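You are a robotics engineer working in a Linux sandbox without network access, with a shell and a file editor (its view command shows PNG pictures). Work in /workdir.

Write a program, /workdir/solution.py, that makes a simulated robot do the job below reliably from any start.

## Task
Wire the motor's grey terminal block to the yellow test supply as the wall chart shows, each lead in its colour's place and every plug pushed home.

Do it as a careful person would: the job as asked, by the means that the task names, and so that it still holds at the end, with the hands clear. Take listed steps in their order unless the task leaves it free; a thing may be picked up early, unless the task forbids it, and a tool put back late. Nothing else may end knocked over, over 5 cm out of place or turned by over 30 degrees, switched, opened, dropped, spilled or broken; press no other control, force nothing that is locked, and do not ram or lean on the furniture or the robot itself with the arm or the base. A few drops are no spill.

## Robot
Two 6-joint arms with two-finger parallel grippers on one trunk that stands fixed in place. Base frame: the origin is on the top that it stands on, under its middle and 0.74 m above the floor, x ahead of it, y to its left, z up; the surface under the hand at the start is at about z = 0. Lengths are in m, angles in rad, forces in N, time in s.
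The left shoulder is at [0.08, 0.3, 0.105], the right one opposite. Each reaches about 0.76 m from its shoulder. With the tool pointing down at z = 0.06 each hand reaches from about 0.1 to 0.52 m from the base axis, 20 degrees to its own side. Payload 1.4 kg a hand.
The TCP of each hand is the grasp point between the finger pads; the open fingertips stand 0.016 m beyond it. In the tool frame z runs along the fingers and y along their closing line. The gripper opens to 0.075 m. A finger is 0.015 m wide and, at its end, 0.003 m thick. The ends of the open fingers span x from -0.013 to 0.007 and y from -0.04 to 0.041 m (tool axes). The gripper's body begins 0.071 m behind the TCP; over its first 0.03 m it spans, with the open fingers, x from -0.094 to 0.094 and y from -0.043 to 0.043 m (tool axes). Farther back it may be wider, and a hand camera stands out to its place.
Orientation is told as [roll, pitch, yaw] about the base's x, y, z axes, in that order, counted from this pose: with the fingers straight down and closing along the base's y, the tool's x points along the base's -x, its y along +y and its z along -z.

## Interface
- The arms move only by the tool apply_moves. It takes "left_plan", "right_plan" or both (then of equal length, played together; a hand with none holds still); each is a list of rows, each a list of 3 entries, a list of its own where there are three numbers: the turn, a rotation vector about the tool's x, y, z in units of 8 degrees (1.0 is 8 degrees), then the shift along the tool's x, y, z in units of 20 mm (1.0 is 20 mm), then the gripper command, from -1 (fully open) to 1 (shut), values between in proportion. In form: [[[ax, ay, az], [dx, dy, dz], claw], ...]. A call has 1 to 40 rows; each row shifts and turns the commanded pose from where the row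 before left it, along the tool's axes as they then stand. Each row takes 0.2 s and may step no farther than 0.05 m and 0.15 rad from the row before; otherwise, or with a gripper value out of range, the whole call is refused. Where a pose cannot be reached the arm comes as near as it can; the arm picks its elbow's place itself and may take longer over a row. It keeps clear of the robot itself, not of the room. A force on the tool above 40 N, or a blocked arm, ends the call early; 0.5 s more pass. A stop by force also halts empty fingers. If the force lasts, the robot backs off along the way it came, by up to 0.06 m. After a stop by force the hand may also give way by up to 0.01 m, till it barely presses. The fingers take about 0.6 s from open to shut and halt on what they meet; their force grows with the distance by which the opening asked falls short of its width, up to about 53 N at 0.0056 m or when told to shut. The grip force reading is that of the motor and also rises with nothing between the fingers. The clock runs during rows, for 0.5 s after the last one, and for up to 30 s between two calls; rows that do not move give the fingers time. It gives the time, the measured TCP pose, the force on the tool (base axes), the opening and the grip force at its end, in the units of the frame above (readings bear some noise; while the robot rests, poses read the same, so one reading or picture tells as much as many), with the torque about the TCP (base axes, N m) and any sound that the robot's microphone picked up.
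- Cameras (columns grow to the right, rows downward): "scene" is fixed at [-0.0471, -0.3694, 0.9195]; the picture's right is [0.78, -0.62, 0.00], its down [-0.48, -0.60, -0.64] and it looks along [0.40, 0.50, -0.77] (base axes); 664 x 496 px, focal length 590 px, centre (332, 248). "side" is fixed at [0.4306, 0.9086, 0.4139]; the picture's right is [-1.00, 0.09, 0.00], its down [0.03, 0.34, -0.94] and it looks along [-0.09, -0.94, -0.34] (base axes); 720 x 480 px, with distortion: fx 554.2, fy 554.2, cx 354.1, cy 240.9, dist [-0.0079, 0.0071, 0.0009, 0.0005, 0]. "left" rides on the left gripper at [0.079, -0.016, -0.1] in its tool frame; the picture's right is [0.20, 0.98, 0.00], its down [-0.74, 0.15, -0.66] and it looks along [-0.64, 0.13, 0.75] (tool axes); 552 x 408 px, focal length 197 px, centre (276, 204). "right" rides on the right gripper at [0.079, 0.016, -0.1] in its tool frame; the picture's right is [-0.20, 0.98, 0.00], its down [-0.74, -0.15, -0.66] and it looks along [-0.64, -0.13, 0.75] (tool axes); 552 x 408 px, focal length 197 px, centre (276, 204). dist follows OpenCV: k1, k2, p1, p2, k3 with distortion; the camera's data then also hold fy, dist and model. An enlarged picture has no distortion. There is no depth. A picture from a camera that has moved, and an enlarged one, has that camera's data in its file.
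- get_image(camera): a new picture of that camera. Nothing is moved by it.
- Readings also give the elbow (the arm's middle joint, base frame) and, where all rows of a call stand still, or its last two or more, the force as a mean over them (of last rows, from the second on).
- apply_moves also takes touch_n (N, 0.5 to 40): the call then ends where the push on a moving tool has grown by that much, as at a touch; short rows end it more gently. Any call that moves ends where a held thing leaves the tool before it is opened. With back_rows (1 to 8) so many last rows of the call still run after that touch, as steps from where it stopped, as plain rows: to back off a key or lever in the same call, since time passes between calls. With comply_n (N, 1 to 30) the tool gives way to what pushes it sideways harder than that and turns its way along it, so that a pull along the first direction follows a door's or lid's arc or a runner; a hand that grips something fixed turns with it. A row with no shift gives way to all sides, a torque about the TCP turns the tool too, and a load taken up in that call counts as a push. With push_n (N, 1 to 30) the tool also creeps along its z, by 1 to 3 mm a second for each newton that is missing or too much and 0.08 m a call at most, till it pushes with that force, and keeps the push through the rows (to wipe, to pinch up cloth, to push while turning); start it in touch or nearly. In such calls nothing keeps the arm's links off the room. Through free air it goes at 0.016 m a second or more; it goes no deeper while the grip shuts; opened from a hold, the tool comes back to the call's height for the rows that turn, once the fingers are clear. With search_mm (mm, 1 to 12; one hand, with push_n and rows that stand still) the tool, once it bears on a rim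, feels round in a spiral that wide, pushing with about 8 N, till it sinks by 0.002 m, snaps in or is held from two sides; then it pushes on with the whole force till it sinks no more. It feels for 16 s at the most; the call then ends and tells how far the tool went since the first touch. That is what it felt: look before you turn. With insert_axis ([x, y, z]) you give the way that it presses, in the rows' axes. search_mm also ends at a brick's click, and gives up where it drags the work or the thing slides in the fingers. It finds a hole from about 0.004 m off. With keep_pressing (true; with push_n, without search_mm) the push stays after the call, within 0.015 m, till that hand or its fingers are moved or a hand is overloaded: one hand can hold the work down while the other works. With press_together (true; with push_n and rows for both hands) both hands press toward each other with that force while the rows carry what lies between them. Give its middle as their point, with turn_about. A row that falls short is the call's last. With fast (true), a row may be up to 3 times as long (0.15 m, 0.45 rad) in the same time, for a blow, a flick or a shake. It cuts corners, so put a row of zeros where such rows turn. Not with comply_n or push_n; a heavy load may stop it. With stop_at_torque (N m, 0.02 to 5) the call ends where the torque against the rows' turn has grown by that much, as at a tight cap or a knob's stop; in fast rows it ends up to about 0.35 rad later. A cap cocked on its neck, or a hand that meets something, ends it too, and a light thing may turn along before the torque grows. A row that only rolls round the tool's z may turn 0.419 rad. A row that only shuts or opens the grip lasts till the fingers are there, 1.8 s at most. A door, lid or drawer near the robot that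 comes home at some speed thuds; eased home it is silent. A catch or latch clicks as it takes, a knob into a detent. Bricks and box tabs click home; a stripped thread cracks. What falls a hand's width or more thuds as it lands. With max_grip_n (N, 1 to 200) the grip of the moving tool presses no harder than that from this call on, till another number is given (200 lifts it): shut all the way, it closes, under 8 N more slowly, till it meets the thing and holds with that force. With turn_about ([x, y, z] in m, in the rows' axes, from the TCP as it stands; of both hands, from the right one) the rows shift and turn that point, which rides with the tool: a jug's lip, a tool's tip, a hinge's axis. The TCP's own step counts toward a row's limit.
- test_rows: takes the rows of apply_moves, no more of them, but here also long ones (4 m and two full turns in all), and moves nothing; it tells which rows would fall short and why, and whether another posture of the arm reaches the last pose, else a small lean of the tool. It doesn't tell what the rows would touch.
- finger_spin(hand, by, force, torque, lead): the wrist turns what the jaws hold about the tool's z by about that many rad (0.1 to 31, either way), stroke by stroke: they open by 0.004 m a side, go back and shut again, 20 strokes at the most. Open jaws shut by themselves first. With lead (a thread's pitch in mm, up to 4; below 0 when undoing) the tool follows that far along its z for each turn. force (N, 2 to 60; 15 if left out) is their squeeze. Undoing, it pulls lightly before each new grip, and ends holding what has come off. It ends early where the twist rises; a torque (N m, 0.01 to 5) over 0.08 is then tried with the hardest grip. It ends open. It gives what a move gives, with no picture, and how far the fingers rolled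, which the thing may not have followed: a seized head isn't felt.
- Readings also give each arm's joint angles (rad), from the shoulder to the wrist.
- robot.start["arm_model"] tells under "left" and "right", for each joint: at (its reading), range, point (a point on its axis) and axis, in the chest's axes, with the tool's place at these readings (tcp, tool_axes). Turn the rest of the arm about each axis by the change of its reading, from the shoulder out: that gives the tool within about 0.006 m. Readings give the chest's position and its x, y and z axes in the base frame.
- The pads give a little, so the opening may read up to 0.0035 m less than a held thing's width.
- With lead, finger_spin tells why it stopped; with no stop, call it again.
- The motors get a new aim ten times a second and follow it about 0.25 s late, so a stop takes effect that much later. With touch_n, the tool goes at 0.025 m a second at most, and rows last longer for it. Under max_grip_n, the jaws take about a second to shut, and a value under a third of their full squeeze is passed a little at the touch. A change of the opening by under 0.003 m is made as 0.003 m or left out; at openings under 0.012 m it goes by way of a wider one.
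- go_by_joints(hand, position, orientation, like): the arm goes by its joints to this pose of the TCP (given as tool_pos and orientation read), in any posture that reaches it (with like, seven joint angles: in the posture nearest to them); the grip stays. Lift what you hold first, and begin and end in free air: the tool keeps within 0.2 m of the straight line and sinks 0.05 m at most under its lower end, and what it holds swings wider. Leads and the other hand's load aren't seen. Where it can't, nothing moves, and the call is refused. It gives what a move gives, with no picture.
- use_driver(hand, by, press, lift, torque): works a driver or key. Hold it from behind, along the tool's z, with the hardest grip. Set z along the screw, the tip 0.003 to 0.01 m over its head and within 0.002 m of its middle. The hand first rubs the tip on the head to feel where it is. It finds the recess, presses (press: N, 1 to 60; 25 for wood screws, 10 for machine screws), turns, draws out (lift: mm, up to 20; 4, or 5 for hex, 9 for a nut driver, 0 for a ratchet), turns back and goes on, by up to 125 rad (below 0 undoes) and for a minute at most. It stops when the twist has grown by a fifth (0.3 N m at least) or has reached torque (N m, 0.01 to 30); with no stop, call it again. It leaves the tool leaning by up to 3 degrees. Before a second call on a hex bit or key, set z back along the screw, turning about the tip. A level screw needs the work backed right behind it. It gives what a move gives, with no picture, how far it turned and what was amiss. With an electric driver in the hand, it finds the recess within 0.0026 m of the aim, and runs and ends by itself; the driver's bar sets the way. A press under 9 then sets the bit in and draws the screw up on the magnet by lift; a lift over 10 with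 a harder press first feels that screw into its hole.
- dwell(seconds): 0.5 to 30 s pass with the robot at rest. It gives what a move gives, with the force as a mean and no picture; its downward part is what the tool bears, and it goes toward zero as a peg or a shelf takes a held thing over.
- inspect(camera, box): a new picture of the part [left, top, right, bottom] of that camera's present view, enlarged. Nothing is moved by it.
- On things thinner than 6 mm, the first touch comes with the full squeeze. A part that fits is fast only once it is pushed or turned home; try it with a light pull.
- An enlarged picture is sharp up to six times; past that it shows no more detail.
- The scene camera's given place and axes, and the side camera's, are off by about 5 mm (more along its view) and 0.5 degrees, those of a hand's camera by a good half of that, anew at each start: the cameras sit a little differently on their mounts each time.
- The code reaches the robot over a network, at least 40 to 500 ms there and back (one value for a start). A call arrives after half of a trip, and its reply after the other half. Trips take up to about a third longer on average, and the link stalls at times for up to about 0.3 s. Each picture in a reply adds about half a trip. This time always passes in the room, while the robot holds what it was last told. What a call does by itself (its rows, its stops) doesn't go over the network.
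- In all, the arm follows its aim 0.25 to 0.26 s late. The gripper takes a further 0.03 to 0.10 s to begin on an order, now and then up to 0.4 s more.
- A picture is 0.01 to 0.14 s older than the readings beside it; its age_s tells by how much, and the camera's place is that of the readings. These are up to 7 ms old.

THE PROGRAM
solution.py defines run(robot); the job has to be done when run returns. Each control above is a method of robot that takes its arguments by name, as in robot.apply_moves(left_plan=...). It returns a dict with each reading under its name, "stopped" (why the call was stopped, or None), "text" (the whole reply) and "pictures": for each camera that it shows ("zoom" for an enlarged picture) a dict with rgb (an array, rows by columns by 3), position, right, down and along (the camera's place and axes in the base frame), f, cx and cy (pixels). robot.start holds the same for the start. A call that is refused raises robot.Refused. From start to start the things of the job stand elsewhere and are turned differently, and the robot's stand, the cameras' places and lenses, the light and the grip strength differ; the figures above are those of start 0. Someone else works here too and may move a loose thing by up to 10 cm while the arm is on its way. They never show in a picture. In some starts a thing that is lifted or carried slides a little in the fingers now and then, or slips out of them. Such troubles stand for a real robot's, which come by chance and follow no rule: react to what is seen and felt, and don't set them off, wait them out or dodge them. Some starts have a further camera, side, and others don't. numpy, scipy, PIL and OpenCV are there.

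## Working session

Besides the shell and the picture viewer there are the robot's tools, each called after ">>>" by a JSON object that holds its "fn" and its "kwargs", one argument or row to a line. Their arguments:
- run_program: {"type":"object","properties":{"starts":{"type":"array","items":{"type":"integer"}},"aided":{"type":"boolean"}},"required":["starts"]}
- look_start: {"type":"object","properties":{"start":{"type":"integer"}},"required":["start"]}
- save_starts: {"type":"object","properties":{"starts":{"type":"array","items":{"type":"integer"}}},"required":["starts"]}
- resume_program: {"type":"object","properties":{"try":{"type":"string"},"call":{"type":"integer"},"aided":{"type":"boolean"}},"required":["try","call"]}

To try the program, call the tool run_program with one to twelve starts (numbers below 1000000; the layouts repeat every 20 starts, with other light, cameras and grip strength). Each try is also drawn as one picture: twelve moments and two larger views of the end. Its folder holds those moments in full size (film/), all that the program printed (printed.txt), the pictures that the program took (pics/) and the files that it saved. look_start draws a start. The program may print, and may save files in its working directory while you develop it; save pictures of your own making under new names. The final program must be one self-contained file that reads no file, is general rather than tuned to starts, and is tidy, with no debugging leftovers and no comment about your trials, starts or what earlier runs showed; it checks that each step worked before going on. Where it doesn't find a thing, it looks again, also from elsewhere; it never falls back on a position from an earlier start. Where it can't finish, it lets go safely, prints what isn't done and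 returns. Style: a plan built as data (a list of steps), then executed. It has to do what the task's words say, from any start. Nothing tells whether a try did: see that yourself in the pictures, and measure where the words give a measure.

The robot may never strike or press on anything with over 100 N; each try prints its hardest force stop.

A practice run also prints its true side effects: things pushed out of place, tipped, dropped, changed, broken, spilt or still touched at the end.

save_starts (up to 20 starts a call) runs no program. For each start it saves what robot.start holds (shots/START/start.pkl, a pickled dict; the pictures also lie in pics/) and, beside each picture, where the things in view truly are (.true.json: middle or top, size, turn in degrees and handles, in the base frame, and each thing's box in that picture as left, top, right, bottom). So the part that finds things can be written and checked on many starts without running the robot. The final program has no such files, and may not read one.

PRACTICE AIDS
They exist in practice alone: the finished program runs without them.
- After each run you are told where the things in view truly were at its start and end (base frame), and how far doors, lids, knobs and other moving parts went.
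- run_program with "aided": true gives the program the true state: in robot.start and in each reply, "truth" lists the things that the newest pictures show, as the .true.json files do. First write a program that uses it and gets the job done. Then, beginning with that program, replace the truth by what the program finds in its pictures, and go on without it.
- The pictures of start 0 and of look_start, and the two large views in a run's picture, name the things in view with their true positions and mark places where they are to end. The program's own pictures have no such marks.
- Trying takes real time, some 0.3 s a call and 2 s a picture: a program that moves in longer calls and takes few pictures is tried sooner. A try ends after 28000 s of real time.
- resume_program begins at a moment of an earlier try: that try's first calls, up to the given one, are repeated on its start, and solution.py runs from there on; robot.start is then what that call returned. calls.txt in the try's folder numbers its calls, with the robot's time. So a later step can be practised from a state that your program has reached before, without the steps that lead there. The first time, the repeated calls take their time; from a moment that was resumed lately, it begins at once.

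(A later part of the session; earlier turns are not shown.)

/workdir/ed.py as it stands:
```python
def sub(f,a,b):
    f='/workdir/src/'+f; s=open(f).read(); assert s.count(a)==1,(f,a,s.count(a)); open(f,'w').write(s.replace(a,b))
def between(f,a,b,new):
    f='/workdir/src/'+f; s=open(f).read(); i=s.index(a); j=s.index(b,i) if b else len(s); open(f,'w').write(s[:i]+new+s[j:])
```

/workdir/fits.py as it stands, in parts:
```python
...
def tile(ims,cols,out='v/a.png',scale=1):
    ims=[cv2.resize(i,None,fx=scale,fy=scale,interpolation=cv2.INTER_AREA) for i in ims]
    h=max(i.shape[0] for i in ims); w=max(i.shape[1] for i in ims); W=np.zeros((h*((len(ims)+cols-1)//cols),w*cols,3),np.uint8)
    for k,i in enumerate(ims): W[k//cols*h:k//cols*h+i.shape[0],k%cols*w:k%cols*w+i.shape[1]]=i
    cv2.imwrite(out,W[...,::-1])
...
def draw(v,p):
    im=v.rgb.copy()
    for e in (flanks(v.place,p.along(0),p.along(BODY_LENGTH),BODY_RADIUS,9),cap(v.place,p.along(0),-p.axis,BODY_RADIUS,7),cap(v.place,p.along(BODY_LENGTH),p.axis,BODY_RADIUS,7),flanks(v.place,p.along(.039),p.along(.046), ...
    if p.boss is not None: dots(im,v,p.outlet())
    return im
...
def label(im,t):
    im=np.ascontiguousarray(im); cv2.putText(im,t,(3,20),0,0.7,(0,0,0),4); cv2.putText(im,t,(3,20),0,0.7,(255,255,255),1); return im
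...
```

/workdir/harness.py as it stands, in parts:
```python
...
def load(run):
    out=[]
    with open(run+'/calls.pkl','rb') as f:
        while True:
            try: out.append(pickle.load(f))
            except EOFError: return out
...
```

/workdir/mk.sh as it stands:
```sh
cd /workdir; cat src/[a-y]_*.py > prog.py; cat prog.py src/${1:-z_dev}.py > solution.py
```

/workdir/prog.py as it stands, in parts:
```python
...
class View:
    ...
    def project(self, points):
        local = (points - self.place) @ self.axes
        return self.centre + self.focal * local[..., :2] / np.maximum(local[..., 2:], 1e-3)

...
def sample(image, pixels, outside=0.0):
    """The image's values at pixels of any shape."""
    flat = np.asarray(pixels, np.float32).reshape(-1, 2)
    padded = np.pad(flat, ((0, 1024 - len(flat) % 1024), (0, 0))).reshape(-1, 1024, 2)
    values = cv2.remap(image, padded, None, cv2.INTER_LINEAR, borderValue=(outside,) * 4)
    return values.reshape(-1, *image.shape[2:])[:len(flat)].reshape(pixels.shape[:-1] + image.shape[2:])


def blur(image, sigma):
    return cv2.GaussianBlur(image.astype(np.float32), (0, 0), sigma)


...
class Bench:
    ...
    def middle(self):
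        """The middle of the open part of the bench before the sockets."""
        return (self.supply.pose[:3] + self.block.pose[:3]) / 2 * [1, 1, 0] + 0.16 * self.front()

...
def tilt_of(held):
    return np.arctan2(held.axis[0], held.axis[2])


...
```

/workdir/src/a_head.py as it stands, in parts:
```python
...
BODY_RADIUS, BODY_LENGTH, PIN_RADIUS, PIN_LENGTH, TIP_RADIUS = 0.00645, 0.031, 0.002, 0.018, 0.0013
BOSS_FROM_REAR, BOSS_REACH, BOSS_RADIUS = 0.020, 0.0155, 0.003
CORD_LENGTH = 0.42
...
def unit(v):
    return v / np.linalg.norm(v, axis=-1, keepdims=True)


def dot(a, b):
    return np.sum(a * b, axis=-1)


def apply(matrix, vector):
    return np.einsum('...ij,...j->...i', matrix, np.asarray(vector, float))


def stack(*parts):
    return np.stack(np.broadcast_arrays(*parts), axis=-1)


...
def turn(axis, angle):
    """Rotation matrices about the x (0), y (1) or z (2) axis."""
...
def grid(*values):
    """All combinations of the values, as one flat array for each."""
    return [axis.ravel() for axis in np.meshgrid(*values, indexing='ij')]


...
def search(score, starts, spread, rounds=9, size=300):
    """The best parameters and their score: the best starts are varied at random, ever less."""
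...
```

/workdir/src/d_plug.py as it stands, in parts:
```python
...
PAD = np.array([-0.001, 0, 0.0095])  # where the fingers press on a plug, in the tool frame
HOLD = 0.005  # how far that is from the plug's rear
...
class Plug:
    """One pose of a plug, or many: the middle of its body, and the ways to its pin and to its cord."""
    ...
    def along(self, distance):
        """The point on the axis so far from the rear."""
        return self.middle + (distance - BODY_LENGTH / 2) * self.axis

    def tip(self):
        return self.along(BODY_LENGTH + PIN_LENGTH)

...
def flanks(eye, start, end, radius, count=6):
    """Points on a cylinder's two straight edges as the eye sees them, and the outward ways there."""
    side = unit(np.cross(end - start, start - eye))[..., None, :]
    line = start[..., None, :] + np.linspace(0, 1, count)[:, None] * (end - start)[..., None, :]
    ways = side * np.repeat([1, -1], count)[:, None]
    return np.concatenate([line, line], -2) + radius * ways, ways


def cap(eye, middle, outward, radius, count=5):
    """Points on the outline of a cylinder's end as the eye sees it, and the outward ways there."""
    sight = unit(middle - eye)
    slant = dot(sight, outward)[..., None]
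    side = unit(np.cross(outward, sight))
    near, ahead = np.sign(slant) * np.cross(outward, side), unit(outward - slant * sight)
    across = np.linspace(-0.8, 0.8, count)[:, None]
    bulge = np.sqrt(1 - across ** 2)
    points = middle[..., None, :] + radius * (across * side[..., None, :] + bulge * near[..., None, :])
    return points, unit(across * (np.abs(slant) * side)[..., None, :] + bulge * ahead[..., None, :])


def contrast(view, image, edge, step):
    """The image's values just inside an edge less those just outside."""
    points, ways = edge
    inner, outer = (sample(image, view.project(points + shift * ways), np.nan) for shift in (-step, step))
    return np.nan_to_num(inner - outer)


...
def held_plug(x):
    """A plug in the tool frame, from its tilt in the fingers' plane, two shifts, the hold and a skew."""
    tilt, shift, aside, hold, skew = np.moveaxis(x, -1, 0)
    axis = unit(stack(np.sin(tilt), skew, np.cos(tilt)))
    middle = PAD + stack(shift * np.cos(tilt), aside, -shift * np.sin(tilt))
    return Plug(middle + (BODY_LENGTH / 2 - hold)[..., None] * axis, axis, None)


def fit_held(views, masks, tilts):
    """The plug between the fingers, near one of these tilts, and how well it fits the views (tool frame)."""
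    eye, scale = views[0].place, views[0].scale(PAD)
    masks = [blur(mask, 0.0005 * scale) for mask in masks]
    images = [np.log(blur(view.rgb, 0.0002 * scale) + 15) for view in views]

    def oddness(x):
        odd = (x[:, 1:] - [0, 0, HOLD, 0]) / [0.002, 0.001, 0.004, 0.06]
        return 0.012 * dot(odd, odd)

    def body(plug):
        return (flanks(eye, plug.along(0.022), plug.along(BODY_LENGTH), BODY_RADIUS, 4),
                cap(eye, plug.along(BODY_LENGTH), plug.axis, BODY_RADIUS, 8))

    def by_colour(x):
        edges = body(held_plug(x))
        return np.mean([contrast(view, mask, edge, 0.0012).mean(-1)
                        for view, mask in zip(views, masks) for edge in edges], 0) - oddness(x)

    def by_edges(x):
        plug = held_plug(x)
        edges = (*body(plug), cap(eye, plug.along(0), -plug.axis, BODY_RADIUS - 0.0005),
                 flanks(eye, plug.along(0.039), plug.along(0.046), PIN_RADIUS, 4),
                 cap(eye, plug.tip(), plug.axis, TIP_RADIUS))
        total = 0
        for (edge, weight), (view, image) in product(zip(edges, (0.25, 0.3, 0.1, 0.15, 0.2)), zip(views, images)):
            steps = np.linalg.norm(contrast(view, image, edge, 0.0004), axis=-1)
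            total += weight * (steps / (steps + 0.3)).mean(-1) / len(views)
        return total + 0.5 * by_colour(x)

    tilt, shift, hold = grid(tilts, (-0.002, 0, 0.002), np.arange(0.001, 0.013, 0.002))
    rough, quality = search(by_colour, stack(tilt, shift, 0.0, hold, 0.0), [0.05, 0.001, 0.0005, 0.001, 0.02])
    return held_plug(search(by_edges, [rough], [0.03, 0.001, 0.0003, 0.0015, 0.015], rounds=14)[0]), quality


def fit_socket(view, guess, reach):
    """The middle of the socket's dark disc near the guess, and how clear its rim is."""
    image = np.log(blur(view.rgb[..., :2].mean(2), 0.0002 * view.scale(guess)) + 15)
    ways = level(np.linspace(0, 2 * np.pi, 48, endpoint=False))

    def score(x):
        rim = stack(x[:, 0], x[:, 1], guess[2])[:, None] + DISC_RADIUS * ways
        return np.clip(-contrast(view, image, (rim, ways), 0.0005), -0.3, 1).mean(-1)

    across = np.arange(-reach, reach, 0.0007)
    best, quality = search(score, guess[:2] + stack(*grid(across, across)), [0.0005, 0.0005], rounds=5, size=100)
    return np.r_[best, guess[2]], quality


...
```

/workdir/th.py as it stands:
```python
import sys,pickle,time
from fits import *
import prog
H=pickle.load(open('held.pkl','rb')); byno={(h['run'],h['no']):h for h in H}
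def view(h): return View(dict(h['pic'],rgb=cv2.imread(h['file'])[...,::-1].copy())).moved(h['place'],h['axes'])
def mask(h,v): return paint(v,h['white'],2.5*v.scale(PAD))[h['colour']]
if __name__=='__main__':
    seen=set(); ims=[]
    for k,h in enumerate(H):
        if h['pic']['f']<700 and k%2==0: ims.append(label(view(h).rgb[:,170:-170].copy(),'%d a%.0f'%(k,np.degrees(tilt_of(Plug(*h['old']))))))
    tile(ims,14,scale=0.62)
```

View /workdir/v/a.png

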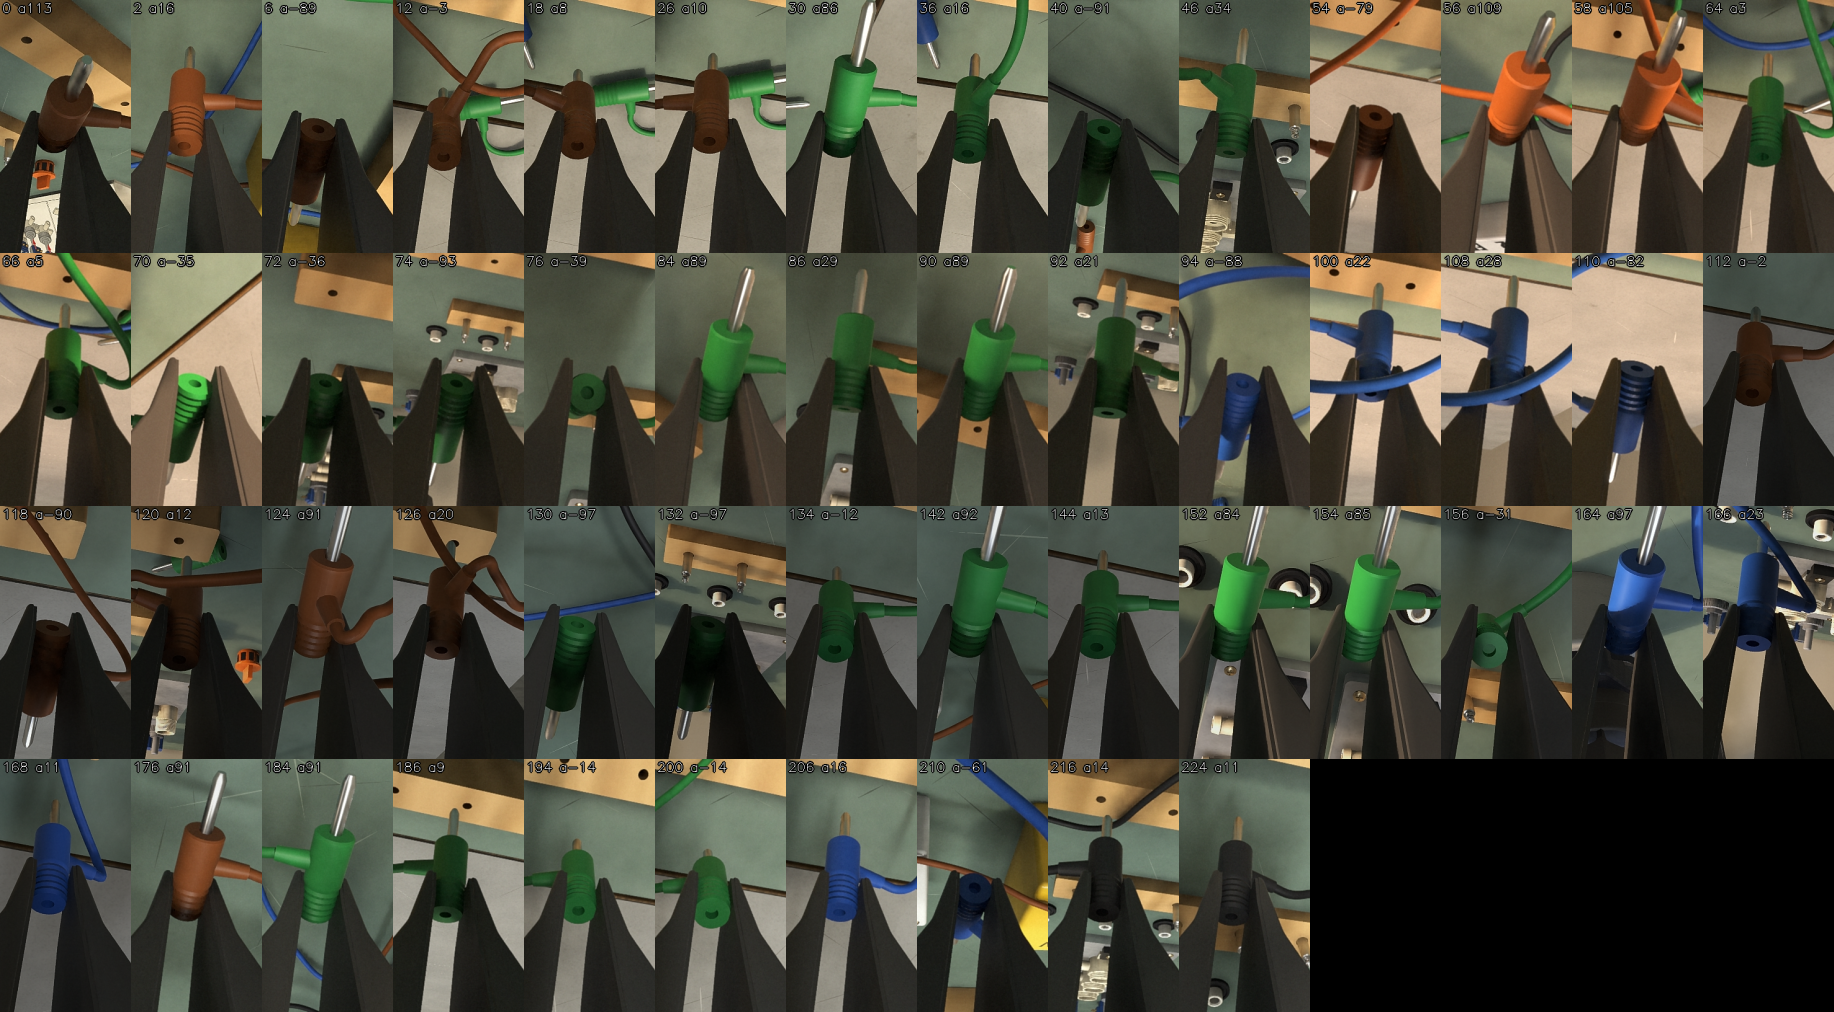

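```bash
cd /workdir; cat > e1.py <<'E'
from ed import *
between('d_plug.py','def fit_held(','def fit_socket(','''def fit_held(views, masks, tilts):
    """The plug between the fingers, near one of these tilts, and how well it fits the views (tool frame)."""
    eye, scale = views[0].place, views[0].scale(PAD)
    masks = [blur(mask, 0.0005 * scale) for mask in masks]
    images = [np.log(blur(view.rgb, 0.0002 * scale) + 15) for view in views]

    def ends(plug):
        return (flanks(eye, plug.along(0.022), plug.along(BODY_LENGTH), BODY_RADIUS, 4),
                cap(eye, plug.along(BODY_LENGTH), plug.axis, BODY_RADIUS, 8),
                cap(eye, plug.along(0), -plug.axis, REAR_RADIUS, 5, 0.6))

    def by_colour(x):
        plug, odd = held_plug(x), (x[:, 1:] - [0, 0, HOLD, 0]) / [0.002, 0.001, 0.004, 0.06]
        edges, core = ends(plug), plug.middle[:, None] + np.linspace(-0.014, 0.014, 6)[:, None] * plug.axis[:, None]
        return np.mean([part.mean(-1) for view, mask in zip(views, masks) for part in (
            sample(mask, view.project(core)), *(contrast(view, mask, edge, 0.0012) for edge in edges))], 0) - 0.012 * dot(odd, odd)

    def by_edges(x):
        plug = held_plug(x)
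        edges = (*ends(plug), flanks(eye, plug.along(0.04), plug.along(0.046), PIN_RADIUS, 4),
                 cap(eye, plug.tip(), plug.axis, TIP_RADIUS, 3), flanks(eye, plug.along(0.047), plug.along(0.048), 0.0016, 2))
        total = 0
        for (edge, weight), (view, image) in product(zip(edges, (0.2, 0.2, 0.2, 0.1, 0.15, 0.15)), zip(views, images)):
            steps = np.linalg.norm(contrast(view, image, edge, 0.0004), axis=-1)
            total += weight * (steps / (steps + 0.3)).mean(-1) / len(views)
        return total + 0.6 * by_colour(x)

    def brow(x):
        plug = held_plug(x)
        return cap(eye, plug.along(BODY_LENGTH), plug.axis, BODY_RADIUS, 3)[0][:, 1]

    tilt, shift, hold = grid(tilts, (-0.002, 0, 0.002), np.arange(0.001, 0.013, 0.002))
    rough, quality = search(by_colour, stack(tilt, shift, 0.0, hold, 0.0), [0.05, 0.001, 0.0005, 0.001, 0.02])
    # The body's front edge is sure; swing the plug about it, and slide it along the line of sight.
    swing, slide = grid(np.arange(-0.3, 0.3, 0.015), np.arange(-0.08, 0.08, 0.005))
    x, front = rough + np.outer(swing, np.eye(5)[0]), brow(rough[None])
    move = front + slide[:, None] * (front - eye) - brow(x)
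    x[:, 1:4] += apply(turn(1, -x[:, 0]), move) * [1, 1, -1]
    return held_plug(search(by_edges, x, [0.015, 0.0005, 0.0003, 0.0005, 0.02], rounds=12)[0]), quality


''')
sub('d_plug.py','def cap(eye, middle, outward, radius, count=5):','def cap(eye, middle, outward, radius, count=5, width=0.8):')
sub('d_plug.py','np.linspace(-0.8, 0.8, count)','np.linspace(-width, width, count)')
sub('a_head.py','BOSS_FROM_REAR, BOSS_REACH, BOSS_RADIUS = 0.020, 0.0155, 0.003','BOSS_FROM_REAR, BOSS_REACH, BOSS_RADIUS, REAR_RADIUS = 0.020, 0.0155, 0.003, 0.006')
E
cat ed.py; python3 e1.py; bash mk.sh
cat > th2.py <<'E'
import sys,time
from th import *
from multiprocessing import Pool
def one(k):
    h=H[k]; v=view(h); t=time.process_time()
    p,q=fit_held([v],[mask(h,v)],np.radians(np.arange(-110,111,4) if h['pic']['f']<700 else np.arange(-10,50,3)))
    return p,q,time.process_time()-t
if __name__=='__main__':
    with Pool(2) as P: F=P.map(one,range(len(H)))
    pickle.dump([(p.middle,p.axis,q) for p,q,_ in F],open('heldfit.pkl','wb')); print('time',np.mean([f[2] for f in F]))
    g=None
    for k,(h,(p,q,_)) in enumerate(zip(H,F)):
        if (h['run'],h['grp'])!=g: g=(h['run'],h['grp']); print('\n',k,h['colour'][:3],end=': ')
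        print('%.0f(%.2f|%.0f)'%(np.degrees(tilt_of(p)),q,np.degrees(tilt_of(Plug(*h['old'])))),end=' ')
E
python3 th2.py
```

```text
def sub(f,a,b):
    f='/workdir/src/'+f; s=open(f).read(); assert s.count(a)==1,(f,a,s.count(a)); open(f,'w').write(s.replace(a,b))
def between(f,a,b,new):
    f='/workdir/src/'+f; s=open(f).read(); i=s.index(a); j=s.index(b,i) if b else len(s); open(f,'w').write(s[:i]+new+s[j:])
time 0.12701779965367968

 0 bro: -32(0.67|113) 
 1 bro: 99(0.85|99) 
 2 bro: 16(0.92|16) 17(0.74|17) 16(0.73|16) 16(0.62|16) 
 6 bro: -90(0.81|-89) 
 7 bro: 16(0.91|16) 16(0.95|16) 16(0.95|16) 16(0.95|16) 
 11 bro: 89(0.92|75) 
 12 bro: -3(0.79|-3) 
 13 bro: 19(0.90|20) 19(0.89|20) 19(0.88|20) 18(0.89|20) 
 17 bro: 92(0.88|89) 
 18 bro: 3(0.84|8) 3(0.87|10) 3(0.87|3) 3(0.87|20) 2(0.86|13) 1(0.86|10) 3(0.86|8) 
 25 bro: 76(0.86|82) 
 26 bro: 10(0.92|10) 10(0.93|18) 10(0.93|10) 10(0.93|20) 
 30 gre: 92(0.82|86) 
 31 gre: 12(0.94|12) 12(0.67|13) 12(0.65|13) 12(0.57|12) 
 35 gre: 92(0.88|87) 
 36 gre: 16(0.89|16) 11(0.65|16) 15(0.63|17) 14(0.57|16) 
 40 gre: -30(0.79|-91) 
 41 gre: 13(0.72|21) 14(0.58|9) 14(0.84|9) 14(0.73|9) 
 45 gre: 57(0.93|73) 
 46 gre: 23(0.78|34) 12(0.77|36) 32(0.78|35) 14(0.78|34) 12(0.78|35) 17(0.79|35) 16(0.80|35) 
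 53 bro: -81(0.75|-76) 
 54 bro: -79(0.73|-79) -80(0.73|-75) 
 56 bro: 113(0.82|109) 
 57 bro: 113(0.72|102) 113(0.77|105) 
 59 bro: 13(0.83|14) 13(0.90|14) 13(0.90|14) 14(0.90|14) 
 63 gre: 86(0.80|82) 
 64 gre: 13(0.93|3) 
 65 gre: 10(0.74|4) 
 66 gre: 11(0.74|5) 15(0.87|4) 15(0.92|6) 15(0.90|6) 
 70 gre: -35(0.75|-35) 
 71 gre: -91(0.65|-27) 
 72 gre: -91(0.65|-36) 
 73 gre: -88(0.62|-90) -92(0.66|-93) 
 75 gre: 82(0.84|78) 
 76 gre: -40(0.78|-39) 
 77 gre: 8(0.83|8) 18(0.92|9) 12(0.88|8) 17(0.90|7) 18(0.93|8) 12(0.87|8) 19(0.91|8) 
 84 gre: 90(0.83|89) 
 85 gre: 95(0.82|92) 
 86 gre: 19(0.90|29) 20(0.94|25) 20(0.95|27) 22(0.95|20) 
 90 gre: 93(0.81|89) 
 91 gre: 6(0.90|-1) 
 92 gre: 35(0.89|21) 
 93 gre: 35(0.90|19) 
 94 blu: -88(0.73|-88) 
 95 blu: 14(0.76|9) 19(0.94|3) 18(0.89|3) 18(0.88|3) 
 99 blu: -34(0.84|57) 
 100 blu: 20(0.76|22) 21(0.86|22) 21(0.81|22) 21(0.83|22) 21(0.82|22) 20(0.82|22) 22(0.82|22) 
 107 blu: -75(0.74|-74) 
 108 blu: 27(0.71|28) 
 109 blu: -98(0.76|-93) 
 110 blu: -89(0.67|-82) 
 111 bro: 93(0.86|90) 
 112 bro: 6(0.91|-2) 
 113 bro: 28(0.94|30) 28(0.91|29) 28(0.91|29) 29(0.92|29) 
 117 bro: -99(0.84|-91) 
 118 bro: -100(0.80|-90) 
 119 bro: -100(0.79|-97) 
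 120 bro: 12(0.84|12) 14(0.82|14) 14(0.81|14) 15(0.81|14) 
 124 bro: 95(0.91|91) 
 125 bro: 1(0.87|-6) 
 126 bro: 19(0.79|20) 19(0.91|19) 18(0.91|19) 14(0.91|19) 
 130 gre: -99(0.77|-97) 
 131 gre: -90(0.59|-85) -32(0.66|-97) 
 133 gre: 97(0.81|94) 
 134 gre: 4(0.86|-12) 
 135 gre: 20(0.81|11) 20(0.92|10) 19(0.92|10) 19(0.92|10) 20(0.92|15) 20(0.82|19) 16(0.84|11) 
 142 gre: 92(0.86|92) 
 143 gre: 99(0.85|94) 
 144 gre: 12(0.91|13) 12(0.86|3) 13(0.71|3) 13(0.71|3) 3(0.73|3) 3(0.73|3) 14(0.71|3) 
 151 gre: 94(0.84|88) 
 152 gre: 93(0.84|84) 
 153 gre: 95(0.85|85) 
 154 gre: 96(0.85|85) 
 155 gre: 88(0.86|88) 
 156 gre: -28(0.65|-31) 
 157 gre: 23(0.75|12) 20(0.81|8) 21(0.83|11) 26(0.80|12) 23(0.80|20) 23(0.82|19) 17(0.82|24) 
 164 blu: 102(0.82|97) 
 165 blu: -17(0.79|-14) 
 166 blu: 28(0.85|23) 
 167 blu: 97(0.85|87) 
 168 blu: 13(0.97|11) 
 169 blu: 31(0.95|26) 31(0.95|26) 31(0.95|26) 33(0.95|25) 31(0.95|23) 31(0.95|25) 33(0.95|29) 
 176 bro: 92(0.84|91) 
 177 bro: 13(0.93|16) 15(0.91|8) 16(0.93|15) 16(0.92|8) 17(0.93|16) 15(0.91|12) 15(0.87|12) 
 184 gre: 91(0.86|91) 
 185 gre: 10(0.93|0) 
 186 gre: 21(0.84|9) 16(0.94|15) 21(0.94|11) 22(0.94|22) 15(0.90|10) 22(0.95|22) 22(0.94|16) 
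 193 gre: 87(0.86|85) 
 194 gre: -1(0.90|-14) 
 195 gre: 17(0.78|16) 16(0.95|17) 17(0.95|17) 19(0.94|17) 
 199 gre: 83(0.85|86) 
 200 gre: -7(0.85|-14) 
 201 gre: 13(0.81|13) 13(0.94|13) 13(0.94|13) 16(0.93|13) 
 205 blu: 88(0.86|86) 
 206 blu: 16(0.97|16) 16(0.94|17) 17(0.94|14) 12(0.91|17) 
 210 blu: -61(0.72|-61) 
 211 blu: 14(0.82|15) 14(0.88|14) 14(0.89|14) 14(0.89|14) 
 215 bla: -87(0.72|-88) 
 216 bla: 13(0.76|14) 27(0.72|14) 45(0.69|26) 36(0.67|26) 12(0.76|13) 14(0.72|14) 32(0.65|15) 
 223 bla: 90(0.62|92) 
 224 bla: 11(0.96|11) 14(0.72|8) 18(0.79|9) 41(0.72|9) 14(0.76|14) 14(0.86|14) 13(0.80|14) 
```

```bash
cd /workdir; cat > th3.py <<'E'
import sys
from th import *
F=pickle.load(open('heldfit.pkl','rb')); ims=[]
for k in map(int,sys.argv[1:]):
    p=Plug(F[k][0],F[k][1],None); v=view(H[k]); v.rgb=np.uint8(255*(v.rgb/255)**0.7)
    ims.append(label(draw(v,p)[:,165:-165],'%d a%.0f'%(k,np.degrees(tilt_of(p)))))
tile(ims,8)
E
python3 th3.py 47 48 49 78 79 144 148 149 187 188 209 157 160 163 217 218 219 220 222 225 226 227 0 99
```

```text
(no output)
```

View /workdir/v/a.png

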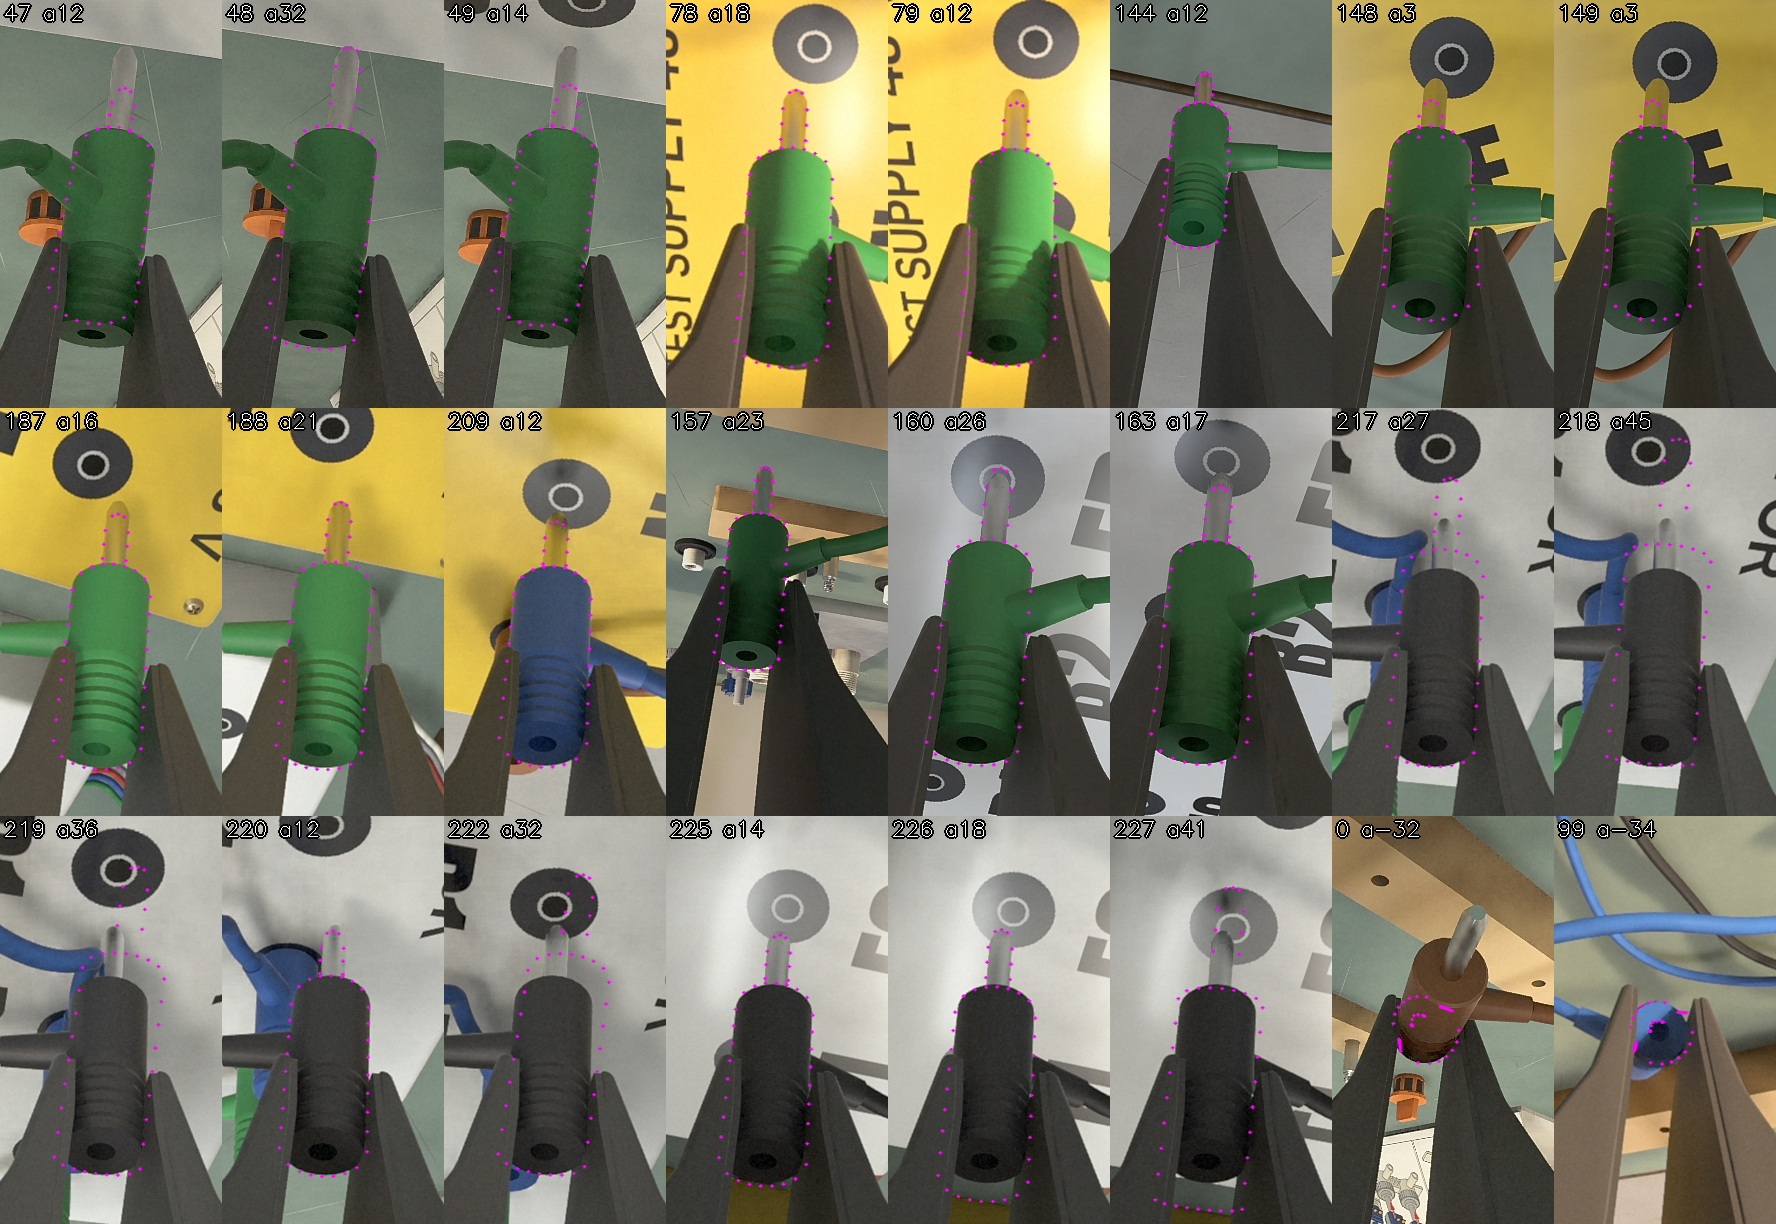

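```bash
cd /workdir; cat > e1.py <<'E'
from ed import *
between('d_plug.py','def fit_held(','def fit_socket(','''def edge_field(view):
    """For each pixel, how clearly an edge runs there, as a vector with twice the angle of its normal."""
    down, right = np.gradient(np.log(blur(view.rgb, 0.9) + 12), axis=(0, 1))
    field = stack(dot(right, right) - dot(down, down), 2 * dot(right, down))
    strength = np.linalg.norm(field, axis=-1) ** 0.5 + 1e-6
    nearby = cv2.dilate(strength, np.ones((5, 5))) + 2 * np.median(strength)
    return field / (strength * nearby)[..., None]


def edge_match(view, field, edge):
    """How well each set of points lies on edges that run across their outward ways."""
    points, ways = edge
    pixels = view.project(points)
    x, y = np.moveaxis(unit(view.project(points + 0.001 * ways) - pixels), -1, 0)
    return np.maximum(dot(sample(field, pixels), stack(x * x - y * y, 2 * x * y)), 0).mean(-1)


def fit_held(views, masks, tilts):
    """The plug between the fingers, near one of these tilts, and how well it fits the views (tool frame)."""
    view, eye = views[0], views[0].place
    mask, sharp = blur(np.mean(masks, 0), 2), np.mean([edge_field(one) for one in views], 0)

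    def score(x, field):
        plug, odd = held_plug(x), (x[:, 1:] - [0, 0, HOLD, 0]) / [0.002, 0.001, 0.004, 0.06]
        rear, front = plug.along(0), plug.along(BODY_LENGTH)
        brow, sides = cap(eye, front, plug.axis, BODY_RADIUS, 8), flanks(eye, plug.along(0.02), front, BODY_RADIUS, 4)
        core = plug.middle[:, None] + np.linspace(-0.012, 0.012, 5)[:, None] * plug.axis[:, None]
        open_rear = dot(unit(rear - eye), plug.axis) > 0.15
        parts = [(0.16, brow), (0.14, sides), (0.14, cap(eye, rear, -plug.axis, REAR_RADIUS, 5, 0.6)),
                 (0.05 * open_rear, cap(eye, rear, plug.axis, REAR_HOLE, 4)),
                 (0.05 * open_rear, cap(eye, rear, -plug.axis, REAR_HOLE, 4)),
                 (0.14, flanks(eye, plug.along(0.039), plug.along(0.0455), PIN_RADIUS, 4)),
                 (0.06, flanks(eye, plug.along(0.047), plug.along(0.048), 0.0016, 2)),
                 (0.1, cap(eye, plug.tip(), plug.axis, TIP_RADIUS, 3, 0.6)),
                 (-0.08, flanks(eye, plug.along(0.051), plug.along(0.052), 0.0018, 2))]
        return (sum(weight * edge_match(view, field, edge) for weight, edge in parts) - 0.004 * dot(odd, odd)
                + 0.1 * sample(mask, view.project(core)).mean(-1)
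                + 0.08 * sum(contrast(view, mask, edge, 0.0012).mean(-1) for edge in (brow, sides)))

    def brow_of(x):
        plug = held_plug(x)
        return cap(eye, plug.along(BODY_LENGTH), plug.axis, BODY_RADIUS, 3)[0][:, 1]

    soft, fine = 1.6 * blur(sharp, 2), [0.015, 0.0005, 0.0003, 0.0005, 0.02]
    tilt, shift, hold = grid(tilts, np.arange(-0.003, 0.0031, 0.001), np.arange(0.001, 0.012, 0.001))
    rough = search(lambda x: score(x, soft), stack(tilt, shift, 0.0005, hold, 0.0), 2 * np.array(fine))[0]
    # The body's front edge is sure: swing the plug about it, and slide it along the line of sight.
    swing, slide = grid(np.arange(-0.3, 0.3, 0.012), np.arange(-0.08, 0.08, 0.005))
    x, brow = rough + np.outer(swing, np.eye(5)[0]), brow_of(rough[None])
    x[:, 1:4] += apply(turn(1, -x[:, 0]), brow + slide[:, None] * (brow - eye) - brow_of(x)) * [1, 1, -1]
    best, quality = search(lambda x: score(x, sharp), search(lambda x: score(x, soft), x, fine, rounds=4)[:1], fine, rounds=10)
    return held_plug(best), quality


''')
sub('a_head.py','BOSS_FROM_REAR, BOSS_REACH, BOSS_RADIUS, REAR_RADIUS = 0.020, 0.0155, 0.003, 0.006','BOSS_FROM_REAR, BOSS_REACH, BOSS_RADIUS, REAR_RADIUS, REAR_HOLE = 0.020, 0.0155, 0.003, 0.006, 0.0022')
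E
python3 e1.py; bash mk.sh; sed -i "s/'%.0f(%.2f|%.0f)'%(np.degrees(tilt_of(p)),q,np.degrees(tilt_of(Plug(\*h\['old'\]))))/'%.0f(%.0f)'%(np.degrees(tilt_of(p)),q*100)/; s/print('\\\\n',k,/print(' |',k,/" th2.py; python3 th2.py;  python3 th3.py 47 48 49 78 79 144 148 149 187 188 209 157 160 163 217 218 219 220 222 225 226 227 0 99
```

```text
time 0.24781102803463187
 | 0 bro: 121(55)  | 1 bro: 94(60)  | 2 bro: 16(81) 16(79) 16(77) 16(70)  | 6 bro: -90(68)  | 7 bro: 16(83) 15(74) 15(75) 15(77)  | 11 bro: 79(65)  | 12 bro: -3(62)  | 13 bro: 21(76) 21(79) 21(79) 19(73)  | 17 bro: 89(55)  | 18 bro: 2(74) 3(69) 3(69) 3(70) 2(69) 2(69) 3(73)  | 25 bro: 84(52)  | 26 bro: 10(82) 10(79) 10(75) 10(77)  | 30 gre: 90(65)  | 31 gre: 13(86) 13(77) 13(77) 12(71)  | 35 gre: 87(55)  | 36 gre: 17(80) 17(75) 17(76) 17(73)  | 40 gre: -90(59)  | 41 gre: 13(72) 13(71) 12(81) 13(70)  | 45 gre: 64(66)  | 46 gre: 34(75) 35(72) 34(76) 34(79) 35(74) 35(76) 35(74)  | 53 bro: -85(56)  | 54 bro: -84(59) -84(54)  | 56 bro: 110(59)  | 57 bro: 110(50) 112(54)  | 59 bro: 14(80) 14(83) 14(85) 11(76)  | 63 gre: 79(51)  | 64 gre: 16(79)  | 65 gre: 16(73)  | 66 gre: 17(73) 17(79) 17(82) 17(79)  | 70 gre: -93(59)  | 71 gre: -92(52)  | 72 gre: -93(52)  | 73 gre: -92(48) -92(46)  | 75 gre: 77(56)  | 76 gre: -35(63)  | 77 gre: 19(75) 19(81) 19(81) 19(84) 19(80) 19(79) 20(80)  | 84 gre: 91(62)  | 85 gre: 91(61)  | 86 gre: 42(76) 42(85) 42(85) 42(79)  | 90 gre: 90(59)  | 91 gre: 7(72)  | 92 gre: 35(82)  | 93 gre: 35(81)  | 94 blu: -89(56)  | 95 blu: 19(81) 18(81) 19(76) 18(75)  | 99 blu: -34(62)  | 100 blu: 22(75) 22(75) 23(71) 22(75) 22(70) 22(70) 22(76)  | 107 blu: -74(55)  | 108 blu: 28(78)  | 109 blu: -99(58)  | 110 blu: -98(53)  | 111 bro: 92(60)  | 112 bro: 7(77)  | 113 bro: 29(83) 29(82) 29(83) 29(82)  |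 117 bro: -103(72)  | 118 bro: -102(71)  | 119 bro: -102(71)  | 120 bro: 14(66) 15(74) 15(74) 15(70)  | 124 bro: 91(61)  | 125 bro: 3(68)  | 126 bro: 20(61) 20(72) 20(72) 19(73)  | 130 gre: -98(68)  | 131 gre: -99(60) -99(60)  | 133 gre: 92(58)  | 134 gre: 4(70)  | 135 gre: 21(82) 21(80) 21(82) 21(78) 22(82) 22(80) 22(76)  | 142 gre: 91(54)  | 143 gre: 93(56)  | 144 gre: 13(79) 13(79) 13(73) 13(70) 15(74) 15(75) 15(70)  | 151 gre: 90(56)  | 152 gre: 92(56)  | 153 gre: 93(59)  | 154 gre: 94(59)  | 155 gre: 88(59)  | 156 gre: -56(53)  | 157 gre: 24(73) 21(72) 24(75) 23(75) 25(76) 25(78) 21(74)  | 164 blu: 100(54)  | 165 blu: -17(60)  | 166 blu: 28(69)  | 167 blu: 91(57)  | 168 blu: 17(77)  | 169 blu: 30(79) 32(83) 32(82) 33(79) 33(85) 33(82) 33(81)  | 176 bro: 84(64)  | 177 bro: 18(75) 18(82) 18(82) 18(80) 18(84) 19(84) 18(78)  | 184 gre: 86(60)  | 185 gre: 12(77)  | 186 gre: 22(80) 23(77) 23(77) 24(77) 24(76) 24(81) 22(74)  | 193 gre: 82(60)  | 194 gre: -0(77)  | 195 gre: 17(83) 18(80) 17(81) 16(78)  | 199 gre: 82(60)  | 200 gre: -6(68)  | 201 gre: 13(81) 13(77) 13(76) 13(74)  | 205 blu: 86(64)  | 206 blu: 17(83) 18(80) 18(80) 18(78)  | 210 blu: -62(43)  | 211 blu: 15(84) 15(82) 15(82) 15(82)  | 215 bla: -87(61)  | 216 bla: 15(77) 16(70) 15(71) 15(69) 16(73) 16(76) 16(66)  | 223 bla: 88(53)  | 224 bla: 17(74) 14(64) 16(72) 15(68) 15(75) 16(79) 15(73) 
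```

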